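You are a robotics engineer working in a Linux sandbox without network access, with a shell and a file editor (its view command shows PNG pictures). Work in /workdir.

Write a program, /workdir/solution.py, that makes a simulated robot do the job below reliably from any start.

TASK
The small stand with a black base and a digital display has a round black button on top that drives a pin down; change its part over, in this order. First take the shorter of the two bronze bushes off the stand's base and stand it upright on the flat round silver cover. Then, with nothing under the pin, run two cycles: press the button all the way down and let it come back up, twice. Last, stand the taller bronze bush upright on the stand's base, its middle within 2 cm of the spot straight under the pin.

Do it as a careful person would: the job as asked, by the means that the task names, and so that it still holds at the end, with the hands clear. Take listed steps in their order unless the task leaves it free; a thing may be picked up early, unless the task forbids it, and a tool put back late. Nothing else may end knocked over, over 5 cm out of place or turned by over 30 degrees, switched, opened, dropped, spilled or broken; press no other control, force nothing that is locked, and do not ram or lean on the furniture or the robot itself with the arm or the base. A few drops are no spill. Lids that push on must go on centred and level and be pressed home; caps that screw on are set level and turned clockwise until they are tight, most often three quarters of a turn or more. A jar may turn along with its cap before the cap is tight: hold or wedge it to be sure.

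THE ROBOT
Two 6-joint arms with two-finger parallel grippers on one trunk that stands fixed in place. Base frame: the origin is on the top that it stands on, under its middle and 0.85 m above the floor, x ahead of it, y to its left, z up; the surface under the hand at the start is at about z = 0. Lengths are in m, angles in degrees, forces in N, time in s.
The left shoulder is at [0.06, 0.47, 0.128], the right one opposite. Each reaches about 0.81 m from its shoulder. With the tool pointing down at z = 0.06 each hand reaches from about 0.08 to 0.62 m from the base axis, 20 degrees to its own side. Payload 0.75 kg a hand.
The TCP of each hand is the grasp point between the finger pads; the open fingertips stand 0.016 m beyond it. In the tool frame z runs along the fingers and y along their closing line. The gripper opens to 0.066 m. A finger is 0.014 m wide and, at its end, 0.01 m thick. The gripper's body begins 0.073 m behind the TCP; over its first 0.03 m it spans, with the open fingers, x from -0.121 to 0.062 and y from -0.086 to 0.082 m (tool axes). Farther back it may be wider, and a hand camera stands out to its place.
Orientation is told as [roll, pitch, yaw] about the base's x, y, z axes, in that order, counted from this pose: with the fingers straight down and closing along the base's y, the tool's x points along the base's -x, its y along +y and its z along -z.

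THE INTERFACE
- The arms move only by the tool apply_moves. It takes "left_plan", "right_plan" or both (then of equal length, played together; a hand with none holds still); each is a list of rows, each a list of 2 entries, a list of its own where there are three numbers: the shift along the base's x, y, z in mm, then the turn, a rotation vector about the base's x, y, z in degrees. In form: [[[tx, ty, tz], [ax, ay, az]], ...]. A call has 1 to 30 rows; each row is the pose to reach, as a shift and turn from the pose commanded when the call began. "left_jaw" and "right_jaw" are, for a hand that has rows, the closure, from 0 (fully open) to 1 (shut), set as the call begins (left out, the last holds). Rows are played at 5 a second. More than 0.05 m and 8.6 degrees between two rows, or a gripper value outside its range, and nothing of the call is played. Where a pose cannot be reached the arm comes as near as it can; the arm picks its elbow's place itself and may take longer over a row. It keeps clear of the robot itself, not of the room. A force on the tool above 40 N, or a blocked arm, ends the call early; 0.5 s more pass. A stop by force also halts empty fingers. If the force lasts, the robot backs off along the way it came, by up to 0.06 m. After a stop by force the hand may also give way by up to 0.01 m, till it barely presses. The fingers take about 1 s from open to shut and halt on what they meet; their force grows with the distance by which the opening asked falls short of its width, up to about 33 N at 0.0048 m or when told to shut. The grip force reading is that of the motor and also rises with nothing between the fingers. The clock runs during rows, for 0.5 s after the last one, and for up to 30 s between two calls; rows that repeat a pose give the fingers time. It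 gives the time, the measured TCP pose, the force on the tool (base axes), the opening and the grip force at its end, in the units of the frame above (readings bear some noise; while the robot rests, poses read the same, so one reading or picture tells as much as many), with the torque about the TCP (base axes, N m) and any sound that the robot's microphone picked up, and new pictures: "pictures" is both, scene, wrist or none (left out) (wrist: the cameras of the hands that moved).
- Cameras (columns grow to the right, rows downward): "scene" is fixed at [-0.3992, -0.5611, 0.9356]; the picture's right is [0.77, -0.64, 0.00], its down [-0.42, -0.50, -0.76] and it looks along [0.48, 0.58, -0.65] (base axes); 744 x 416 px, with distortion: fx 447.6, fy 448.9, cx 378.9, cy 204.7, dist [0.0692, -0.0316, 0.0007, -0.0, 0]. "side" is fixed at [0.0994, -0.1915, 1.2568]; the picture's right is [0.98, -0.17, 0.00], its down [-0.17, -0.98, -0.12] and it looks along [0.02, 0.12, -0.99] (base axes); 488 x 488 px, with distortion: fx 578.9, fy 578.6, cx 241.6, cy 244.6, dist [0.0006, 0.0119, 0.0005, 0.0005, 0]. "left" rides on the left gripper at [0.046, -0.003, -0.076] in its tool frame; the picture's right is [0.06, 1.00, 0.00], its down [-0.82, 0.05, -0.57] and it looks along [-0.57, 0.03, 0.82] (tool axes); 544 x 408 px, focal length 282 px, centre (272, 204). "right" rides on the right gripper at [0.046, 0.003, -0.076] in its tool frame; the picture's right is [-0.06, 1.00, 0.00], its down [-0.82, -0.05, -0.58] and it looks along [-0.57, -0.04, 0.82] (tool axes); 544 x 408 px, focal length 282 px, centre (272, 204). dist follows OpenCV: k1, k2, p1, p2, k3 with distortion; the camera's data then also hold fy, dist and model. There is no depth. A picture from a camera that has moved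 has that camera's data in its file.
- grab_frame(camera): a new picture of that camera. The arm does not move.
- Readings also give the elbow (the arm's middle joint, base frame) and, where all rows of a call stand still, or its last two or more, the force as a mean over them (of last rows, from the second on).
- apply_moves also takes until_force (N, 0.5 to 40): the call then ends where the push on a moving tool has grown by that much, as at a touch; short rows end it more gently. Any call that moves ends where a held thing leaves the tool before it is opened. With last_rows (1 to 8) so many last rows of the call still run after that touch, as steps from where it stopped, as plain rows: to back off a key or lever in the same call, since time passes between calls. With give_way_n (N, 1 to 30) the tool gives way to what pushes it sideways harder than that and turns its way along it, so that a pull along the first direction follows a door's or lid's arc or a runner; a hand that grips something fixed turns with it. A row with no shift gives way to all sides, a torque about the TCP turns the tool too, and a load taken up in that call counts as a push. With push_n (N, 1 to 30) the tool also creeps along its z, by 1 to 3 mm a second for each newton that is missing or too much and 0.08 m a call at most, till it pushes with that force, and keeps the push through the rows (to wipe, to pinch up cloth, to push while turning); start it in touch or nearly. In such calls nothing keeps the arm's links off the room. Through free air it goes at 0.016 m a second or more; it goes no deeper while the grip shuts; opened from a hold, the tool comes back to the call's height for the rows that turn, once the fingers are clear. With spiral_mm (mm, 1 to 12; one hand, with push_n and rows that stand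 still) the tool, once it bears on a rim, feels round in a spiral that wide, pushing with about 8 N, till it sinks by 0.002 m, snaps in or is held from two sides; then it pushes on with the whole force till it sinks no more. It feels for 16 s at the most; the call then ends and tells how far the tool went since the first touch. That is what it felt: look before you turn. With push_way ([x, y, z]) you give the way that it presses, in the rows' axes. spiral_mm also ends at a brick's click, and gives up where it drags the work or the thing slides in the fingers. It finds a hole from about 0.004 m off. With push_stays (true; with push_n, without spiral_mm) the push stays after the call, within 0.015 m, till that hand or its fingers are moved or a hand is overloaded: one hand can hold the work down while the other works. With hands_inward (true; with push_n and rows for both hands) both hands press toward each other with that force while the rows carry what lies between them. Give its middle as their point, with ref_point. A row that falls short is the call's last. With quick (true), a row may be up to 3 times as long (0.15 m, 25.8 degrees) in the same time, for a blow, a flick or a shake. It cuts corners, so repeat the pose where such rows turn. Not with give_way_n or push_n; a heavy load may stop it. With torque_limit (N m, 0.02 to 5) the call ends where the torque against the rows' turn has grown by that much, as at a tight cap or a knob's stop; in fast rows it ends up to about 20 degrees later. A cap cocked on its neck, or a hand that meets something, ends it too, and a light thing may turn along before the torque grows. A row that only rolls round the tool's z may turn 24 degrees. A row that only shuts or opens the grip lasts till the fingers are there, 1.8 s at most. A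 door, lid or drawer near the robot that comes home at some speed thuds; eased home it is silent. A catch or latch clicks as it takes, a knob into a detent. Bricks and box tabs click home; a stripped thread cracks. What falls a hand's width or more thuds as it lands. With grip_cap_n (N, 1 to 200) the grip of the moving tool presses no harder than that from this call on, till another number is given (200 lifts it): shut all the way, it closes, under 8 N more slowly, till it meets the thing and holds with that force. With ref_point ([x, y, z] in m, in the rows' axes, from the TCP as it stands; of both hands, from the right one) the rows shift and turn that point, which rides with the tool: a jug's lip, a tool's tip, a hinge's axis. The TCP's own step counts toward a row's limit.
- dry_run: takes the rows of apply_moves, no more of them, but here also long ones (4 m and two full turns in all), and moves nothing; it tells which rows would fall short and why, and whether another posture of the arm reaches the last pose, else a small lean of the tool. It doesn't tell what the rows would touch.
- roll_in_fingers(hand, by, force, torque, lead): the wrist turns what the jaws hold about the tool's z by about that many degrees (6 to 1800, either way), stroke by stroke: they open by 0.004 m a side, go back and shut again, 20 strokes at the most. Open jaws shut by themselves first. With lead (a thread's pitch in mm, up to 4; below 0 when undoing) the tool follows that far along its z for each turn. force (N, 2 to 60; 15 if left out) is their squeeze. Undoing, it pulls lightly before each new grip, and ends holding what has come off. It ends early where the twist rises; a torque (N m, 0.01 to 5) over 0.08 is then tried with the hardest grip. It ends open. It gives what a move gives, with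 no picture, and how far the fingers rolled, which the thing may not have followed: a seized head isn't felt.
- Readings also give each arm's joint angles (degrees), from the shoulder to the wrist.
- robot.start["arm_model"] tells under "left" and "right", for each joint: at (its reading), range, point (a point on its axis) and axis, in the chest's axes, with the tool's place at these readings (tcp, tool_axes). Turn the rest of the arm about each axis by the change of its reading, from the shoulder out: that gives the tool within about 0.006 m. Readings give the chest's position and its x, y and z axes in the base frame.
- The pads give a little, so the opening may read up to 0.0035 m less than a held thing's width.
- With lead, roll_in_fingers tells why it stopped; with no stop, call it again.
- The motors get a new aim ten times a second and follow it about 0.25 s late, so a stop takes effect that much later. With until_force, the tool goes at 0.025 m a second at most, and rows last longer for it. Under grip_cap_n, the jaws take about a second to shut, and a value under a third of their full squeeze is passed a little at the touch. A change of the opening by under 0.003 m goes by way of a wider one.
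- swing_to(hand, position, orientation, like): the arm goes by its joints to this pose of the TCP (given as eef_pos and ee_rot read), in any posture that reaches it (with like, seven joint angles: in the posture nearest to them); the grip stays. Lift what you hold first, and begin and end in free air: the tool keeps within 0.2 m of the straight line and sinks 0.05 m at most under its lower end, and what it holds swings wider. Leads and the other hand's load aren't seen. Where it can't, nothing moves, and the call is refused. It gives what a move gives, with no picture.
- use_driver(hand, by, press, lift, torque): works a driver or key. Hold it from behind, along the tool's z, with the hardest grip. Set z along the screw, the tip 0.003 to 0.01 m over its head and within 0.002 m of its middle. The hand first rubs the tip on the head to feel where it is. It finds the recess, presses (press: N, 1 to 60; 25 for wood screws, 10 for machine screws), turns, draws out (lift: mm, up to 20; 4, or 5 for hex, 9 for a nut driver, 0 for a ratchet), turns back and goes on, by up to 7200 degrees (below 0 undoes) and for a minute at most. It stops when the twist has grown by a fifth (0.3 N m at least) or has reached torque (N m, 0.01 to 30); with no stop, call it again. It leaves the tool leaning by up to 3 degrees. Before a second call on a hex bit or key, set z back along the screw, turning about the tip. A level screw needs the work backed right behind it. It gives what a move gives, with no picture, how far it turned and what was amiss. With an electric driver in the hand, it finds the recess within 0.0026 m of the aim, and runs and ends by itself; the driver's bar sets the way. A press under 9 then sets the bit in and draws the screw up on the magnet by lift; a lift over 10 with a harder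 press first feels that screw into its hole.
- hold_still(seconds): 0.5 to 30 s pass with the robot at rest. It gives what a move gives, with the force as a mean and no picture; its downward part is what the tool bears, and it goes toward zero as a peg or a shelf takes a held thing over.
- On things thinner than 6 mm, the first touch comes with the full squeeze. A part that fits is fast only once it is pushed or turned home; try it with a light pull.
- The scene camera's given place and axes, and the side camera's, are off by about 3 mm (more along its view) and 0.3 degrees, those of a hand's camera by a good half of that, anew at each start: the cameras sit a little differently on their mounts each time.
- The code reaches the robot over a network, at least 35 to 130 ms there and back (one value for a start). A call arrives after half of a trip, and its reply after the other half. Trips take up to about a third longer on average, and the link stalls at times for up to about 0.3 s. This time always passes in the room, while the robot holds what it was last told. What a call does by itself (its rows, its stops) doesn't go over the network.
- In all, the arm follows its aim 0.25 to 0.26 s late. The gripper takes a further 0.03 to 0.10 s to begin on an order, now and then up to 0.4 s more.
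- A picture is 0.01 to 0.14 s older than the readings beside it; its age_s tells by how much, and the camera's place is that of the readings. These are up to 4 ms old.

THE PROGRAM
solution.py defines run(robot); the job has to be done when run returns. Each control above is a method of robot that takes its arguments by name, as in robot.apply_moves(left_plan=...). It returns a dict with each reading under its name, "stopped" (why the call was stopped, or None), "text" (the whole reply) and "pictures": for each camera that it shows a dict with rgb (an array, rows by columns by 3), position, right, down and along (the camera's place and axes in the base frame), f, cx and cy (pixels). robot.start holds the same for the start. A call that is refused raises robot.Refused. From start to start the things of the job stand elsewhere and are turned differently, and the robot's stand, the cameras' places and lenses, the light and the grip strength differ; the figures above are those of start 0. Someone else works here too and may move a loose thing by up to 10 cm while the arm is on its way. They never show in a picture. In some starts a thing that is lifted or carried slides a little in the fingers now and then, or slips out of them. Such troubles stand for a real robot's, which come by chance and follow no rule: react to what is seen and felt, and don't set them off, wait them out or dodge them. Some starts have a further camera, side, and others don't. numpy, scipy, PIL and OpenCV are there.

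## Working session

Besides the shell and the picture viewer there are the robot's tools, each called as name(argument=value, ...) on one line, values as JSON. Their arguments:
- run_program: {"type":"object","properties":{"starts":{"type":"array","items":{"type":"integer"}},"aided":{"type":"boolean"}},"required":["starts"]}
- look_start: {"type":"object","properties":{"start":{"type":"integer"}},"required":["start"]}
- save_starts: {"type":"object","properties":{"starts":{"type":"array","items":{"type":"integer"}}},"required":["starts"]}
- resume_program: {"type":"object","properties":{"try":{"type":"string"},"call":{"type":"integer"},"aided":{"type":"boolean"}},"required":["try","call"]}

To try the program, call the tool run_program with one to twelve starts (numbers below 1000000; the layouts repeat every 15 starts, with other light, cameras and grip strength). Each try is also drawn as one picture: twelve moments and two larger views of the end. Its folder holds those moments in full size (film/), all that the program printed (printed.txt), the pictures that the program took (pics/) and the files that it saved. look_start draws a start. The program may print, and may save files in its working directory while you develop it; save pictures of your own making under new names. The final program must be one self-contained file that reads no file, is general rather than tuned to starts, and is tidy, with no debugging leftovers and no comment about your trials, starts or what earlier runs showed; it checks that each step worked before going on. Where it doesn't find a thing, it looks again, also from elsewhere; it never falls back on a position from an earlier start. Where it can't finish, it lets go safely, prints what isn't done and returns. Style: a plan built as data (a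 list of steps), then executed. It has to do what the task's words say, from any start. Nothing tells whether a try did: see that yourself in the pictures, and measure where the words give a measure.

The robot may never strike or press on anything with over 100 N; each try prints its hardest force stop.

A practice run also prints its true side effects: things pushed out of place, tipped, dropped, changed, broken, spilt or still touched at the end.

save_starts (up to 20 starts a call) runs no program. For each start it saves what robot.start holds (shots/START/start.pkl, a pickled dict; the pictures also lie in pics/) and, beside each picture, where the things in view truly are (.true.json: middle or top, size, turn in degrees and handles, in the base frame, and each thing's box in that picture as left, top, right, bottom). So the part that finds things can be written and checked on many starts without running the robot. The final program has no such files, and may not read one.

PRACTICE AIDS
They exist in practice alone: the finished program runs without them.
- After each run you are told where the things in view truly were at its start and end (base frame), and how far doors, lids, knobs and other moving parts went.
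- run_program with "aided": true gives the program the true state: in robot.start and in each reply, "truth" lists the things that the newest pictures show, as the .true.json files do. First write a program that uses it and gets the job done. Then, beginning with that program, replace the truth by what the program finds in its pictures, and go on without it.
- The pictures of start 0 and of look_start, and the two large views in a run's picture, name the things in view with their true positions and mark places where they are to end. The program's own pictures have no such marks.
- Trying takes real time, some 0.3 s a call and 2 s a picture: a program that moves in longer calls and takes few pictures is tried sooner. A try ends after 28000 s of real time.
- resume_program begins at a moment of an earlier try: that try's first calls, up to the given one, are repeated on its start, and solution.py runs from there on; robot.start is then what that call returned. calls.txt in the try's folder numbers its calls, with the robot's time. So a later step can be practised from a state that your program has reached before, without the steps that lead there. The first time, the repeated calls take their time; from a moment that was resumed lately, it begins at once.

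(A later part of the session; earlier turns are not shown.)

```bash
cd /workdir; cat src/a_geometry.py src/b_arm.py
```

```text
"""Change the part over on the height gauge.

The fixed cameras find the stand, the cover and the two bushes. The hand comes
in leaning, so that it passes under the gauge's head, and its own camera
measures where it truly is before each grasp, press and release.
Lengths are in metres and angles in degrees; a pose is a 4 x 4 matrix.
"""
import copy
import functools
import itertools
from collections import namedtuple

import cv2
import numpy as np
from scipy.spatial.transform import Rotation


class Trouble(Exception):
    """A step did not go as it should."""


# ------------------------------------------------------------------ geometry

def turn(axis, degrees):
    """Rotation matrices about a coordinate axis (0, 1 or 2)."""
    angle = np.radians(degrees)
    i, j = (axis + 1) % 3, (axis + 2) % 3
    matrix = np.zeros(np.shape(angle) + (3, 3))
    matrix[..., axis, axis] = 1
    matrix[..., i, i] = matrix[..., j, j] = np.cos(angle)
    matrix[..., j, i] = np.sin(angle)
    matrix[..., i, j] = -np.sin(angle)
    return matrix


def pose(position=(0, 0, 0), rotation=np.eye(3)):
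    position = np.asarray(position, float)
    matrix = np.zeros(position.shape[:-1] + (4, 4))
    matrix[..., :3, :3], matrix[..., :3, 3], matrix[..., 3, 3] = rotation, position, 1
    return matrix


def nudge(steps):
    """The poses of shifts and turns [x, y, z, rotation vector]."""
    return pose(steps[..., :3], Rotation.from_rotvec(steps[..., 3:], degrees=True).as_matrix())


def carry(frame, points):
    """Points given in a frame, as seen from outside it."""
    return points @ np.swapaxes(frame[..., :3, :3], -1, -2) + frame[..., None, :3, 3]


def unit(vectors):
    return vectors / np.maximum(np.linalg.norm(vectors, axis=-1, keepdims=True), 1e-12)


def wrap(degrees):
    return (degrees + 180) % 360 - 180


def apart(first, second):
    """Distance over the bench between two poses."""
    return np.linalg.norm(first[:2, 3] - second[:2, 3])


def tilt(frame):
    """The angle between a frame's z axis and the vertical."""
    return np.degrees(np.arccos(min(abs(frame[2, 2]), 1)))


def hand_pose(ways):
    """Poses of waypoints [x, y, z, heading, lean]; lean 0 is fingers down, 90 level."""
    ways = np.asarray(ways, float)
    return pose(ways[..., :3], turn(2, ways[..., 3]) @ turn(1, 180 - ways[..., 4]))


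def waypoint(hand):
    """The waypoint nearest to a hand's pose."""
    heading = np.degrees(np.arctan2(-hand[0, 1], hand[1, 1]))
    fingers = turn(2, -heading) @ hand[:3, 2]
    return np.r_[hand[:3, 3], heading, np.degrees(np.arctan2(fingers[0], -fingers[2]))]


def shifted(way, back=0.0, up=0.0, lean=0.0):
    """A waypoint drawn back against its heading, raised and leant further."""
    heading = np.radians(way[3])
    return way + [-back * np.cos(heading), -back * np.sin(heading), up, 0, lean]


def densify(ways, step=0.02, degrees=5.0):
    """The waypoints with others between them, no more than a step apart."""
    dense = [ways[0]]
    for start, end in zip(ways, ways[1:]):
        change = end - start
        count = max(np.linalg.norm(change[:3]) / step, np.linalg.norm(change[3:]) / degrees, 1)
        dense.extend(np.linspace(start, end, int(np.ceil(count)) + 1)[1:])
    return np.array(dense)


class Solid(namedtuple("Solid", "frame half round margin")):
    """A box or a cylinder about its frame's z, and the room to leave around it."""

    def moved(self, frame):
        return self._replace(frame=frame @ self.frame)

    def local(self, points):
        return (points - self.frame[:3, 3]) @ self.frame[:3, :3]

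    def distance(self, points):
        local = np.abs(self.local(points))
        if self.round:
            local = np.stack([np.hypot(local[..., 0], local[..., 1]), local[..., 2]], -1)
        beyond = local - (self.half[1:] if self.round else self.half)
        return np.linalg.norm(np.maximum(beyond, 0), axis=-1) + np.minimum(beyond.max(-1), 0)

    def hides(self, eye, points):
        """Which of the points lie behind this solid, as seen from the eye."""
        eye = self.local(eye)
        rays = self.local(points) - eye + 1e-12
        ends = np.sort([(side * self.half - eye) / rays for side in (-1, 1)], axis=0)
        enter, leave = ends[0].max(-1), ends[1].min(-1)
        if self.round:
            square = (rays[..., :2] ** 2).sum(-1)
            middle = -(rays[..., :2] @ eye[:2]) / square
            chord = middle ** 2 - (eye[:2] @ eye[:2] - self.half[0] ** 2) / square
            reach = np.sign(chord) * np.sqrt(np.abs(chord))
            enter, leave = np.maximum(enter, middle - reach), np.minimum(leave, middle + reach)
        return (np.minimum(leave, 1) - np.maximum(enter, 0)) * np.linalg.norm(rays, axis=-1) > 0.003

    def silhouette(self, eye, spacing):
        """Points of the outline that the eye sees, with directions along it and out of it."""
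        eye, axes, half = self.local(eye), np.eye(3), self.half
        lines, found = [], [np.zeros((0, 9))]
        if self.round:
            facing = np.degrees(np.arctan2(eye[1], eye[0]))
            spread = np.degrees(np.arccos(half[0] / max(np.hypot(*eye[:2]), half[0])))
            lines = [(out, 2) for out in turn(2, [facing - spread, facing + spread])[..., 0]]
            rim = turn(2, np.arange(0, 360, np.degrees(spacing / half[0])))
            for end in (-1, 1):
                arc = rim[(rim[..., 0] @ eye > half[0]) != (end * eye[2] > half[2])]
                out = arc[..., 0] + end * axes[2]
                found.append(np.c_[half * out, arc[..., 1], out])
        else:
            for axis, a, b in itertools.product(range(3), (-1, 1), (-1, 1)):
                i, j = (axis + 1) % 3, (axis + 2) % 3
                if (a * eye[i] > half[i]) != (b * eye[j] > half[j]):
                    lines.append((a * axes[i] + b * axes[j], axis))
        for out, axis in lines:
            count = int(2 * half[axis] / spacing)
            steps = spacing * (np.arange(count) - (count - 1) / 2)[:, None]
            found.append(np.c_[half * out + steps * axes[axis], np.tile([*axes[axis], *out], (count, 1))])
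        points, along, out = (part @ self.frame[:3, :3].T for part in np.hsplit(np.vstack(found), 3))
        return points + self.frame[:3, 3], along, out


def box(x, y, z, margin=0.025):
    spans = np.array([x, y, z], float)
    return Solid(pose(spans.mean(1)), np.abs(spans[:, 1] - spans[:, 0]) / 2, False, margin)


def post(x, y, z, radius, margin=0.025):
    return box((x - radius, x + radius), (y - radius, y + radius), z, margin)._replace(round=True)


def rod(start, end, radius, margin=0.025):
    start, end = np.asarray(start, float), np.asarray(end, float)
    along = unit(end - start)
    across = unit(np.cross(along, np.eye(3)[np.argmin(np.abs(along))]))
    frame = pose((start + end) / 2, np.stack([across, np.cross(along, across), along], 1))
    return Solid(frame, np.array([radius, radius, np.linalg.norm(end - start) / 2]), True, margin)


# -------------------------------------------------------------------- shapes

BUSH_RADIUS, BUSH_HEIGHT = 0.02, {"short": 0.032, "tall": 0.05}
COVER_RADIUS, COVER_TOP = 0.07, 0.012
BASE_TOP, BUTTON_TOP, STROKE = 0.045, 0.309, 0.07

# A thing is a list of parts. The outline of each part with a weight is sought by its tone.
Part = namedtuple("Part", "name solid tone weight", defaults=(0, 0))
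LIGHT, DARK, BRONZE, SILVER, GREEN = range(5)
BASE = box((-0.066, 0.162), (-0.0786, 0.0786), (0, BASE_TOP), 0.014)
DISPLAY = box((-0.0187, -0.0173), (-0.0333, 0.0333), (0.178, 0.204), 0.018)
SHAPES = {
    # The stand counts from the bench under its pin; x runs from the display to the column.
    "stand": [Part("base", BASE, DARK, 1),
              Part("column", post(0.124, 0, (BASE_TOP, 0.285), 0.014)),
              Part("bracket", box((0.017, 0.14), (-0.018, 0.018), (0.177, 0.205), 0.018)),
              Part("head", box((-0.0173, 0.017), (-0.0385, 0.0385), (0.1625, 0.2225), 0.018), DARK, 0.5),
              Part("display", DISPLAY, LIGHT, 3),
              Part("foot", post(0, 0, (0.116, 0.122), 0.022, 0.01), LIGHT, 0.5),
              Part("pin", post(0, 0, (0.122, 0.297), 0.004, 0.018)),
              Part("button", post(0, 0, (0.297, BUTTON_TOP), 0.0135, 0.018), DARK, 1)],
    "cover": [Part("cover", post(0, 0, (0, COVER_TOP), COVER_RADIUS, 0.014), SILVER, 1)],
    # A bush counts from its middle.
    **{name: [Part(name, post(0, 0, (-height / 2, height / 2), BUSH_RADIUS, 0.02), BRONZE, 1),
              Part("bore", post(0, 0, (height / 2, height / 2), 0.013, 0.02), DARK, 0.7)]
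       for name, height in BUSH_HEIGHT.items()},
}
GREEN_BUTTON = [Part("green button", post(0, 0, (0.062, 0.071), 0.012), GREEN, 1)]
BENCH = box((-1, 1), (-1.5, 1.5), (-1, 0), 0.01)
# The robot's own camera mast stands at the origin, and so tells how a camera truly sits.
MAST = [Part("foot", post(0, 0, (0, 0.033), 0.053, 0.02), DARK, 1),
        Part("plate", box((-0.036, 0.036), (-0.036, 0.036), (0.043, 0.058), 0.02), DARK, 1),
        Part("collar", post(0, 0, (0.058, 0.085), 0.03)),
        Part("pole", rod((0, 0, 0.09), (-0.16, 0, 0.58), 0.017)),
        Part("camera", box((-0.18, -0.05), (-0.08, 0.08), (0.58, 0.76)))]


# ---------------------------------------------------------------------- arms

@functools.lru_cache
def hand_spheres(opening):
    """Spheres [x, y, z, radius] in the tool frame that fill the gripper and wrist."""
    spheres = [(0.051, 0, -0.087, 0.011), (0.03, 0, -0.092, 0.01), (0, 0, -0.12, 0.033),
               (0, 0, -0.16, 0.034), (0, 0, -0.2, 0.036), (-0.05, 0, -0.13, 0.015)]
    for side in (-1, 1):
        spheres += [(-0.105, side * 0.011, -0.112, 0.015), (-0.08, side * 0.011, -0.125, 0.015),
                    (0, side * (opening / 2 + 0.003), 0.011, 0.004)]
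        for edge in (-1, 1):
            spheres += [(edge * x, side * (opening / 2 + y), z, radius) for x, y, z, radius in
                        ((0.006, 0.006, -0.01, 0.007), (0.012, 0.011, -0.032, 0.01),
                         (0.018, 0.015, -0.057, 0.012))]
            spheres += [(edge * 0.014, side * y, -0.09, 0.015) for y in (0.014, 0.042, 0.068)]
    return np.array(spheres)


def finger_corners(opening):
    """For each finger, points in the tool frame whose hull holds what the hand's camera sees of it."""
    corners = np.array([(0.006, -0.001, 0.018), (-0.005, -0.001, 0.018), (-0.03, -0.001, -0.06),
                        (0.016, 0.03, -0.02), (0.022, 0.08, -0.04), (-0.03, 0.1, -0.06)]) + [0, opening / 2, 0]
    return corners, corners * [1, -1, 1]


class Arm:
    """One arm: its kinematics and its moves."""

    FINGERS_DOWN = np.diag([-1.0, 1.0, -1.0])
    # Postures, as joint angles of the right arm. The wrist bends one way at rest and the
    # other way when it is ready for low work.
    REST = np.array([[0, -35, 80, 0, 100, 0], [0, -25, 80, 0, 100, 0]])
    READY = np.array([[101, -28, 112, 106, -83, -98], [96, -18, 97, 118, -83, -106],
                      [110, -20, 108, 116, -100, -87]])
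    LOOKOUTS = np.array([[85, -22, 88, 0, 120, 0], [55, -28, 88, 0, 118, 0]])

    def __init__(self, robot, side):
        self.robot, self.side, self.reading = robot, side, robot.start
        model = robot.start["arm_model"][side]
        points = np.array(model["point"])
        upper, fore = points[3] - points[1], points[5] - points[3]
        self.shoulder = points[1] + robot.start["chest position"]
        self.lengths = [np.linalg.norm(v) for v in (upper, fore, model["tcp"] - points[5])]
        self.crook = np.degrees(np.arctan2(upper[0], upper[2])) - model["at"][1]
        self.mirror = np.sign(model["axis"][0][2]) ** np.array([1, 0, 0, 1, 0, 1])
        self.limits = np.delete(model["range"], 2, 0)
        self.aimed, self.moving = self.joints(), np.zeros(6)
        self.bend, self.parked = 1, True
        self.error, self.calibrated = pose(), False    # the true tool frame within the one that is read

    def read(self, name):
        return self.reading[f"{self.side}_{name}"]

    def joints(self):
        return np.delete(self.read("joint angles"), 2) * self.mirror

    def read_pose(self):
        rotation = Rotation.from_euler("xyz", self.read("ee_rot"), degrees=True).as_matrix()
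        return pose(self.read("eef_pos"), rotation @ self.FINGERS_DOWN)

    def pose(self):
        return self.read_pose() @ self.error

    def holds(self):
        return abs(self.read("opening") - 2 * BUSH_RADIUS) < 0.012

    def imagined(self, bend):
        """This arm for planning, as it would begin with its wrist bent this way."""
        if bend == self.bend and not self.parked:
            return self
        arm = copy.copy(self)
        arm.bend, arm.error = bend, pose()
        arm.aimed = arm.hub()
        return arm

    def hub(self):
        """The high posture at which work with the wrist bent this way begins and ends."""
        return (self.REST if self.bend > 0 else self.READY)[0] * self.mirror

    def way(self):
        return waypoint(self.forward(self.aimed)[2] @ self.error)

    def forward(self, joints):
        """The elbow, the wrist and the tool's pose at these joint angles."""
        q = np.moveaxis(joints, -1, 0)
        swivel = turn(2, q[0])
        forearm = swivel @ turn(1, q[1] + q[2])
        tool = forearm @ turn(2, q[3]) @ turn(1, q[4]) @ turn(2, q[5])
        elbow = self.shoulder + self.lengths[0] * (swivel @ turn(1, q[1] + self.crook))[..., 2]
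        wrist = elbow + self.lengths[1] * forearm[..., 2]
        return elbow, wrist, pose(wrist + self.lengths[2] * tool[..., 2], tool)

    def inverse(self, poses):
        """Joint angles for tool poses; not a number where they are out of reach."""
        upper, fore, tool = self.lengths
        x, y, z = np.moveaxis(poses[..., :3, 3] - tool * poses[..., :3, 2] - self.shoulder, -1, 0)
        span = np.sqrt(x * x + y * y + z * z)
        span = np.where((span > 0.05) & (span < upper + fore - 0.002), span, np.nan)
        swivel, slope = np.degrees([np.arctan2(y, x), np.arctan2(np.hypot(x, y), z)])
        raised, dropped = [np.degrees(np.arccos((a * a + span * span - b * b) / (2 * a * span)))
                           for a, b in ((upper, fore), (fore, upper))]
        forearm = turn(2, swivel) @ turn(1, slope + dropped)
        wrist = self.bend * np.swapaxes(forearm, -1, -2) @ poses[..., :3, :3]
        angles = np.degrees([np.arctan2(wrist[..., 1, 2], wrist[..., 0, 2]),
                             self.bend * np.arccos(np.clip(self.bend * wrist[..., 2, 2], -1, 1)),
                             np.arctan2(wrist[..., 2, 1], -wrist[..., 2, 0])])
        return np.stack([swivel, slope - raised - self.crook, raised + dropped + self.crook, *angles], -1)

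    def solve(self, ways):
        return self.inverse(hand_pose(ways) @ np.linalg.inv(self.error))

    def ease(self, joints):
        """1 or more where a path keeps well off the arm's limits, 0 or less where it fails."""
        if np.isnan(joints).any() or np.abs(np.diff(joints, axis=0)).max(initial=0) > 40:
            return -1.0
        play = np.minimum(joints - self.limits[:, 0], self.limits[:, 1] - joints).min()
        bent_wrist = np.abs(joints[:, 4]).min()
        bent_elbow = joints[:, 2].min() - self.crook
        return min(play / 15, (bent_wrist - 6) / 20, (bent_elbow - 15) / 30)

    def spheres(self, joints, opening, load=None):
        """Centres and radii of spheres that fill the arm, and a load given in the tool frame."""
        elbow, wrist, tool = self.forward(joints)
        hand = hand_spheres(opening) if load is None else np.vstack([hand_spheres(opening), load])
        links = [elbow + share * (wrist - elbow) for share in np.linspace(0, 0.88, 8)]
        links += [elbow + share * (self.shoulder - elbow) for share in (0.2, 0.4, 0.6)]
        radii = np.r_[hand[:, 3], 0.05, 0.045, [0.03] * 9]
        return np.concatenate([carry(tool @ self.error, hand[:, :3]), np.stack(links, -2)], -2), radii

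    def commanded(self, joints, moving):
        """The pose to command so that the soft joints come to rest at these angles.

        Each joint sags under the weight it bears, and trails by its friction.
        """
        elbow, wrist, tool = self.forward(joints)
        weight = tool[:3, 3] - 0.1 * tool[:3, 2]
        swivel = turn(2, joints[0])
        forearm = swivel @ turn(1, joints[1] + joints[2]) @ turn(2, joints[3])
        lever = [-np.cross(axis, weight - point)[2] for axis, point in
                 ((swivel[:, 1], self.shoulder), (forearm[:, 2], wrist), (forearm[:, 1], wrist))]
        sag = np.array([0, 2.7 * lever[0], 0.3, 4 * lever[1], 3 * lever[2], 0])
        lag = np.array([0.22, 0.35 + 1.5 * abs(lever[0]), 0.45, 0.22, 0.22, 0.22])
        return self.forward(joints - sag + lag * moving)[2]

    def row(self, joints, moving):
        base, aim = self.commanded(self.aimed, self.moving), self.commanded(joints, moving)
        rotation = Rotation.from_matrix(aim[:3, :3] @ base[:3, :3].T).as_rotvec(degrees=True)
        return [(1000 * (aim[:3, 3] - base[:3, 3])).tolist(), rotation.tolist()]

    def rows(self, path):
        """Rows for a path of joint angles, and the way each joint last moves on it."""
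        rows, moving, last = [], self.moving, self.aimed
        for joints in path:
            changed = np.abs(joints - last) > 0.15
            moving = np.where(changed, np.sign(joints - last), moving)
            last = np.where(changed, joints, last)
            rows.append(self.row(joints, moving))
        return rows, moving

    def path(self, ways, step=0.02):
        """Joint angles from where the hand is aimed, through the waypoints."""
        start = self.way()
        start[3] = ways[0][3] + wrap(start[3] - ways[0][3])
        path = self.solve(densify([start, *ways], step, min(4.5, 300 * step)))
        if np.isnan(path).any() or np.abs(path[0] - self.aimed).max() > 60:
            raise Trouble(f"the {self.side} hand cannot reach that far")
        levelling = np.linspace(self.aimed, path[0], int(np.abs(path[0] - self.aimed).max() / 2) + 1)
        return np.vstack([levelling[1:], path[1:]])

    def may_go(self, ways):
        """Whether the robot's own check lets the hand pass through the waypoints."""
        try:
            path = self.path(ways)
            rows, _ = self.rows(path[np.unique(np.linspace(0, len(path) - 1, 30).astype(int))])
            return "short" not in self.robot.dry_run(**{f"{self.side}_plan": rows})["text"]
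        except (Trouble, self.robot.Refused):
            return False

    def send(self, rows, **options):
        self.reading = self.robot.apply_moves(**{f"{self.side}_plan": rows}, **options)
        if self.reading["stopped"]:
            self.take_stock()
            self.moving = np.zeros(6)
            raise Trouble(f"the {self.side} hand was {self.reading['stopped']}")

    def take_stock(self):
        """Count the next move from where the arm has got to."""
        self.aimed = self.inverse(self.read_pose())

    def go(self, *ways, step=0.02, touching=False):
        """Move through the waypoints; returns by how much the hand is off the last one."""
        path = self.path(ways, step)
        for part in np.array_split(path, int(np.ceil(len(path) / 29))):
            rows, self.moving = self.rows(part)
            self.aimed = part[-1]
            self.send(rows + rows[-1:])
        miss = self.pose()[:3, 3] - ways[-1][:3]
        if not touching:
            self.take_stock()
        return miss

    def reach(self, *ways, step=0.008, within=0.0025):
        """Move through the waypoints and settle on the last."""
        miss = np.linalg.norm(self.go(*ways, step=step))
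        for _ in range(2):
            if within < miss < 0.012:
                miss = np.linalg.norm(self.go(ways[-1], step=step))
        if miss >= 0.012:
            raise Trouble(f"the {self.side} hand fell {miss:.3f} m short")

    def lower(self, way, firmness):
        """Go down until something bears the hand; returns how far above the waypoint that is.

        The hand is borne once it trails its aim by the firmness more than it did on the way.
        """
        lags = []
        for depth in np.arange(-0.004, 0.024, 0.003):
            lags.append(self.go(shifted(way, 0, -depth), step=0.008, touching=True)[2])
            if lags[-1] - min(lags) > firmness:
                break
        there = self.inverse(self.read_pose())
        easing = self.row(there, self.moving)
        self.aimed = there
        self.send([easing])
        return lags[-1] - depth

    def grip(self, closure):
        self.send([[[0, 0, 0], [0, 0, 0]]] * 7, **{f"{self.side}_jaw": closure})

    def swing(self, postures):
        """Go by the joints to the first of these postures that the robot accepts."""
        for joints in postures * self.mirror:
            aim = self.forward(joints)[2]
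            angles = Rotation.from_matrix(aim[:3, :3] @ self.FINGERS_DOWN).as_euler("xyz", degrees=True)
            try:
                self.reading = self.robot.swing_to(
                    hand=self.side, position=aim[:3, 3].tolist(), orientation=angles.tolist(),
                    like=np.insert(joints * self.mirror, 2, 0).tolist())
            except self.robot.Refused:
                continue
            self.bend, self.moving = int(np.sign(self.joints()[4])), np.sign(joints - self.aimed)
            self.error, self.calibrated = pose(), False
            self.take_stock()
            if not self.reading["stopped"] and np.abs(self.joints() - joints).max() < 10:
                return
        raise Trouble(f"the {self.side} arm did not finish its swing")
```

```bash
cd /workdir; cat src/c_vision.py src/c_world.py
```

```text
# -------------------------------------------------------------------- vision

def ramp(values, low, high):
    return np.clip((values - low) / (high - low), 0, 1)


def tones(rgb):
    """Maps of how light, dark, bronze, silver and green each pixel is; a clear edge steps by 1."""
    rgb = cv2.GaussianBlur(rgb.astype(np.float32), (0, 0), 0.7)
    light = rgb.mean(2)
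    tint = -np.diff(np.log(rgb + 8), axis=2)                  # red over green, green over blue
    pale = (light >= np.percentile(light[light < 245], 75)) & (light < 245)
    red, yellow = np.moveaxis(tint - np.median(tint[pale], 0), 2, 0)
    hue = red / np.maximum(yellow, 0.05)
    bronze = ramp(yellow, 0.15, 0.6) * ramp(hue, 0.16, 0.27) * ramp(hue, 1.3, 0.9)
    bronze = cv2.morphologyEx(bronze, cv2.MORPH_CLOSE, np.ones((5, 5)))      # across the rim's glare
    silver = np.clip(cv2.GaussianBlur(red - yellow, (0, 0), 1), -0.05, 0.12) * ramp(light, 50, 100)
    green = ramp(-red, 0.15, 0.7) * ramp(yellow, 0, 0.15)
    return np.float32([light / 40, -light / 40, bronze / 0.45, silver / 0.04, green / 0.45])


class View:
    """A picture, its camera, and the pixels that the arms leave free.

    The camera is a fixed one, or that of the arm given as its carrier.
    """

    def __init__(self, picture, arms, carrier=None):
        axes = np.transpose([picture[name] for name in ("right", "down", "along")])
        self.frame = pose(picture["position"], axes)
        self.focal = np.float32([picture["f"], picture.get("fy", picture["f"])])
        self.centre = np.float32([picture["cx"], picture["cy"]])
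        self.distortion = np.float32(picture.get("dist", np.zeros(5)))
        self.tones = tones(picture["rgb"])
        self.free = np.ones(self.tones.shape[1:], np.uint8)
        self.carrier, self.mount = carrier, pose()
        if carrier:
            self.mount = np.linalg.inv(carrier.read_pose()) @ self.frame
            self.frame = carrier.pose() @ self.mount
            for finger in finger_corners(carrier.read("opening")):
                corners = np.int32(self.pixels(carry(carrier.pose(), finger)))
                cv2.fillConvexPoly(self.free, cv2.convexHull(corners), 0)
        else:
            for arm in arms:
                self.blot_out(*arm.spheres(arm.joints(), arm.read("opening")))

    def blot_out(self, centres, radii):
        depths = (centres - self.frame[:3, 3]) @ self.frame[:3, 2]
        for pixel, radius, depth in zip(self.pixels(centres), radii, depths):
            if depth > 0.1 and np.abs(pixel).max() < 2000:
                size = int(self.focal[0] * (radius + 0.006) / depth)
                cv2.circle(self.free, (int(pixel[0]), int(pixel[1])), size, 0, -1)

    def camera(self, correction):
        """The camera's frame after a correction to it, or to the hand that carries it."""
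        return self.frame @ np.linalg.inv(self.mount) @ correction @ self.mount

    def correct(self, correction):
        self.frame = self.camera(correction)
        if self.carrier:
            self.carrier.error = self.carrier.error @ correction

    def project(self, local):
        """The pixels of points that are given in the camera's frame."""
        depth = np.maximum(local[..., 2], 1e-3)
        x, y = local[..., 0] / depth, local[..., 1] / depth
        k1, k2, _, _, k3 = self.distortion
        square = np.minimum(x * x + y * y, 1.3)
        swell = 1 + square * (k1 + square * (k2 + square * k3))
        return np.stack([x * swell, y * swell], -1) * self.focal + self.centre

    def pixels(self, points, camera=None):
        return self.project(carry(np.linalg.inv(self.frame if camera is None else camera), points))

    def bronze_rays(self):
        """The directions in which the camera sees patches of bronze."""
        mask = (self.tones[BRONZE] > 1) * self.free
        _, _, stats, centres = cv2.connectedComponentsWithStats(mask)
        rays = []
        for centre in centres[1:][stats[1:, cv2.CC_STAT_AREA] >= 15]:
            flat = cv2.undistortPoints((centre - self.centre)[None, None] / self.focal, np.eye(3), self.distortion)
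            rays.append(self.frame[:3, :3] @ np.r_[flat.ravel(), 1])
        return rays

    def shows(self, pixels):
        height, width = self.free.shape
        x, y = np.moveaxis(np.int32(np.clip(pixels, 0, 9999)), -1, 0)
        inside = (x > 1) & (x < width - 2) & (y > 1) & (y < height - 2)
        return inside & (self.free[y * inside, x * inside] > 0)

    def sample(self, pixels, tone):
        height, width = self.free.shape
        x, y = np.moveaxis(np.float32(pixels), -1, 0)
        return cv2.remap(self.tones.reshape(-1, width), np.clip(x, 0, width - 1),
                         np.clip(y, 0, height - 1) + tone * height, cv2.INTER_LINEAR)

    def outline(self, parts, frame, blockers, camera, spacing):
        """A thing's outline: points in its frame, outward directions in the picture, tones, weights.

        Also the weight that the outline would have with nothing in the way.
        """
        eye, solids = camera[:3, 3], [part.solid.moved(frame) for part in parts]
        found = []
        for part, solid in zip(parts, solids):
            if part.weight:
                step = spacing * np.linalg.norm(solid.frame[:3, 3] - eye) / self.focal[0]
                points, along, out = solid.silhouette(eye, min(step, 0.4 * max(solid.half), 0.012))
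                rows = np.c_[points, along, out, np.tile([part.tone, part.weight], (len(points), 1))]
                for other in solids:
                    if other is not solid:
                        rows = rows[~other.hides(eye, rows[:, :3])]
                found.append(rows)
        rows = np.vstack(found)
        whole = rows[:, -1].sum()
        for other in blockers:
            rows = rows[~other.hides(eye, rows[:, :3])]
        points, along, out, tone, weight = np.hsplit(rows, [3, 6, 9, 10])
        pixels, ahead, beside = (self.pixels(points + 1e-4 * way, camera) for way in (0, along, out))
        across = unit(ahead - pixels)[:, ::-1] * [1, -1]
        across *= np.sign((across * (beside - pixels)).sum(1, keepdims=True))
        points = carry(np.linalg.inv(frame), points)
        return *map(np.float32, (points, across, tone[:, 0], weight[:, 0])), whole


# score: how clearly the outline shows, up to 1; seen: the share of it that is in sight;
# frame: the thing's pose; correction: to the pose of the hand that carries the camera
Fit = namedtuple("Fit", "score seen frame correction")


def fit(view, parts, frame, doubt, hand_doubt=np.zeros(6), blockers=(), count=1500, blur=8):
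    """Fit a thing's pose, and that of the hand whose camera looks, to the edges in a view.

    The doubts tell how far each may be shifted and turned. Random poses are scored, and the
    best of them bred again against ever sharper edges.
    """
    scale, random = np.r_[doubt, hand_doubt], np.random.default_rng(0)

    def poses(states):
        things = nudge(states[:, :6] * scale[:6])
        things = pose(frame[:3, 3] + things[:, :3, 3], things[:, :3, :3] @ frame[:3, :3])
        return things, nudge(states[:, 6:] * scale[6:])

    def judge(states, gap):
        things, hands = poses(states)
        cameras = view.camera(hands)
        points, outward, tone, weight, whole = view.outline(parts, things[0], blockers, cameras[0], max(5, 1.5 * gap))
        if not len(points):
            return np.zeros(len(states)), np.zeros(len(states)), np.zeros((len(states), 0)), 1
        pixels = view.project(carry(np.float32(np.linalg.inv(cameras) @ things), points))
        weight = weight * view.shows(pixels)
        contrast = view.sample(pixels - gap * outward, tone) - view.sample(pixels + gap * outward, tone)
        places = (pixels * outward).sum(2)[:, weight[0] > 0]
        return (weight * np.tanh(contrast)).sum(1), weight.sum(1), places, whole

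    states = np.vstack([np.zeros(12), random.normal(size=(4 * count, 12)) * (scale > 0)])
    for gap in np.geomspace(blur, 1.2, 7):
        total, seen, _, _ = judge(states, gap)
        merit = total / (np.percentile(seen, 75) + 2) - 0.004 * (states ** 2).sum(1)
        best = states[np.argsort(-merit)[:int(count * gap / blur / 10)]]
        places = judge(best[0] + np.vstack([np.zeros(12), 0.01 * np.eye(12)]), gap)[2]
        slopes = (places[1:] - places[0]) / 0.01 / (0.35 * gap)
        spread = np.linalg.inv(slopes @ slopes.T / (places.shape[1] + 1) + 60 / gap * np.eye(12))
        noise = random.multivariate_normal(np.zeros(12), spread, count) * (scale > 0)
        states = np.vstack([best, best[np.arange(count) % len(best)] + noise])
    state = np.median(best, 0, keepdims=True)
    (total,), (seen,), _, whole = judge(state, 2.0)
    (thing,), (hand,) = poses(state)
    return Fit(total / (seen + 2), seen / whole, thing, hand)


# --------------------------------------------------------------------- world

FIXED_CAMERA_DOUBT = np.array([0.003, 0.003, 0.005, 0.3, 0.3, 0.3])
UNKNOWN_HAND, MOVED_HAND, STEADY_HAND = (np.repeat(doubt, 3) for doubt in
                                         ((0.008, 3.0), (0.005, 1.8), (0.003, 0.8)))
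EXACT = np.zeros(6)
CLEAR = {"stand": 0.45, "cover": 0.4, "short": 0.4, "tall": 0.4}    # least scores of a sighting


def level_doubt(shift, spin=0.0):
    return np.array([shift, shift, 0, 0, 0, spin])


class World:
    """Where the things of the job are, as far as the cameras have told."""

    def __init__(self):
        self.places = {}
        self.lost = set(SHAPES)
        self.neighbours = []

    def solids(self, without=()):
        """All that an arm has to keep clear of."""
        things = [part.solid.moved(frame) for name, frame in self.places.items()
                  for part in SHAPES[name] if name not in without and part.name not in (*without, "bore")]
        return [part.solid for part in MAST] + things

    def support(self, point):
        """The height of the surface under a point."""
        for name, height in (("stand", BASE_TOP), ("cover", COVER_TOP)):
            if name in self.places:
                if SHAPES[name][0].solid.moved(self.places[name]).distance(np.r_[point[:2], 0.005]) < 0:
                    return height
        return 0.0

    def rested(self, name, point, axis=None):
        """The pose of a bush at rest under a point: upright, or lying with its axis at this heading."""
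        if axis is None:
            return pose([*point[:2], self.support(point) + BUSH_HEIGHT[name] / 2])
        return pose([*point[:2], self.support(point) + BUSH_RADIUS], turn(2, axis) @ turn(1, 90))

    def guesses(self, name, view):
        """Where a bush would stand if it were one of the bronze patches of a view."""
        eye, found = view.frame[:3, 3], []
        others = [self.places[other][:3, 3] for other in BUSH_HEIGHT
                  if other != name and other in self.places and other not in self.lost]
        for ray in unit(np.reshape(view.bronze_rays(), (-1, 3))):
            if ray[2] < -0.1 and all(np.linalg.norm(np.cross(ray, other - eye)) > 0.033 for other in others):
                for level in (0.0, COVER_TOP, BASE_TOP):
                    point = eye + ray * (level + BUSH_HEIGHT[name] / 2 - eye[2]) / ray[2]
                    if self.support(point) == level and -0.15 < point[0] < 0.65 and abs(point[1]) < 0.55:
                        found.append(self.rested(name, point))
        if name not in self.places:      # at first the shorter bush is the one on the stand
            found = [frame for frame in found if (frame[2, 3] > BASE_TOP) == (name == "short")]
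        return found

    def search(self, name, view, blockers):
        """Fits of a thing anywhere in a view."""
        if name in BUSH_HEIGHT:
            return [fit(view, SHAPES[name], guess, level_doubt(0.008), EXACT, blockers, 150, 3)
                    for guess in self.guesses(name, view)]
        middle, doubt = ((0.35, [0.06, 0.2, 0, 0, 0, 12]) if name == "stand" else (0.12, [0.11, 0.22, 0, 0, 0, 0]))
        wide = fit(view, SHAPES[name], pose((middle, 0, 0)), doubt, count=4000)
        return [fit(view, SHAPES[name], wide.frame, level_doubt(0.004, doubt[5] / 8), EXACT, blockers, 300, 3)]

    def locate(self, name, views):
        """Look for a thing where it was, then anywhere. Out of sight, it is taken to have stayed."""
        def clear(fits):
            return [f for f in fits if f.score >= CLEAR[name] and f.seen >= 0.3]

        blockers, fits = self.solids([name, *self.lost]), []
        if name not in self.lost:
            fits = [fit(view, SHAPES[name], self.places[name], level_doubt(0.004), EXACT, blockers, 100, 3)
                    for view in views]
            if any(f.score >= 0.75 * CLEAR[name] and f.seen >= 0.3 for f in fits):
                return
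        hidden = fits and max(f.seen for f in fits) < 0.7
        if hidden and name == "stand":
            return
        found = clear(f for view in views for f in self.search(name, view, blockers))
        if name in self.places:
            found = [f for f in found if apart(f.frame, self.places[name]) < (0.15 if hidden else 0.6)]
        if found:
            best = max(found, key=lambda f: f.score * f.seen ** 0.5)
            self.places[name] = best.frame.copy()
            self.places[name][:2, 3] = np.mean([f.frame[:2, 3] for f in found if apart(f.frame, best.frame) < 0.015], 0)
            self.lost.discard(name)
        elif not hidden:
            self.lost.add(name)

    def note_neighbours(self, views):
        """Keep out of the strips beside the stand, where the bench's other gear is.

        The green button of the control box tells how near that is; without it, it is taken to
        touch the stand.
        """
        x, y = self.places["stand"][:2, 3]
        fits = [fit(view, GREEN_BUTTON, pose((x - 0.125, y + 0.25, 0)), [0.02, 0.1, 0, 0, 0, 0], count=3000, blur=3)
                for view in views]
        edge = min([f.frame[1, 3] - 0.036 for f in fits if f.score > 0.6], default=y + 0.08)
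        edge = max(edge, y + 0.078)
        self.neighbours = [box((x - 0.15, 1), (edge, 1), (0, 0.078)), box((x + 0.12, 1), (edge, 1), (0, 0.11)),
                           box((x - 0.09, 1), (edge + 0.125, 1), (0, 0.21)),
                           box((x - 0.15, 1), (-1, y - 0.2), (0, 0.062))]
```

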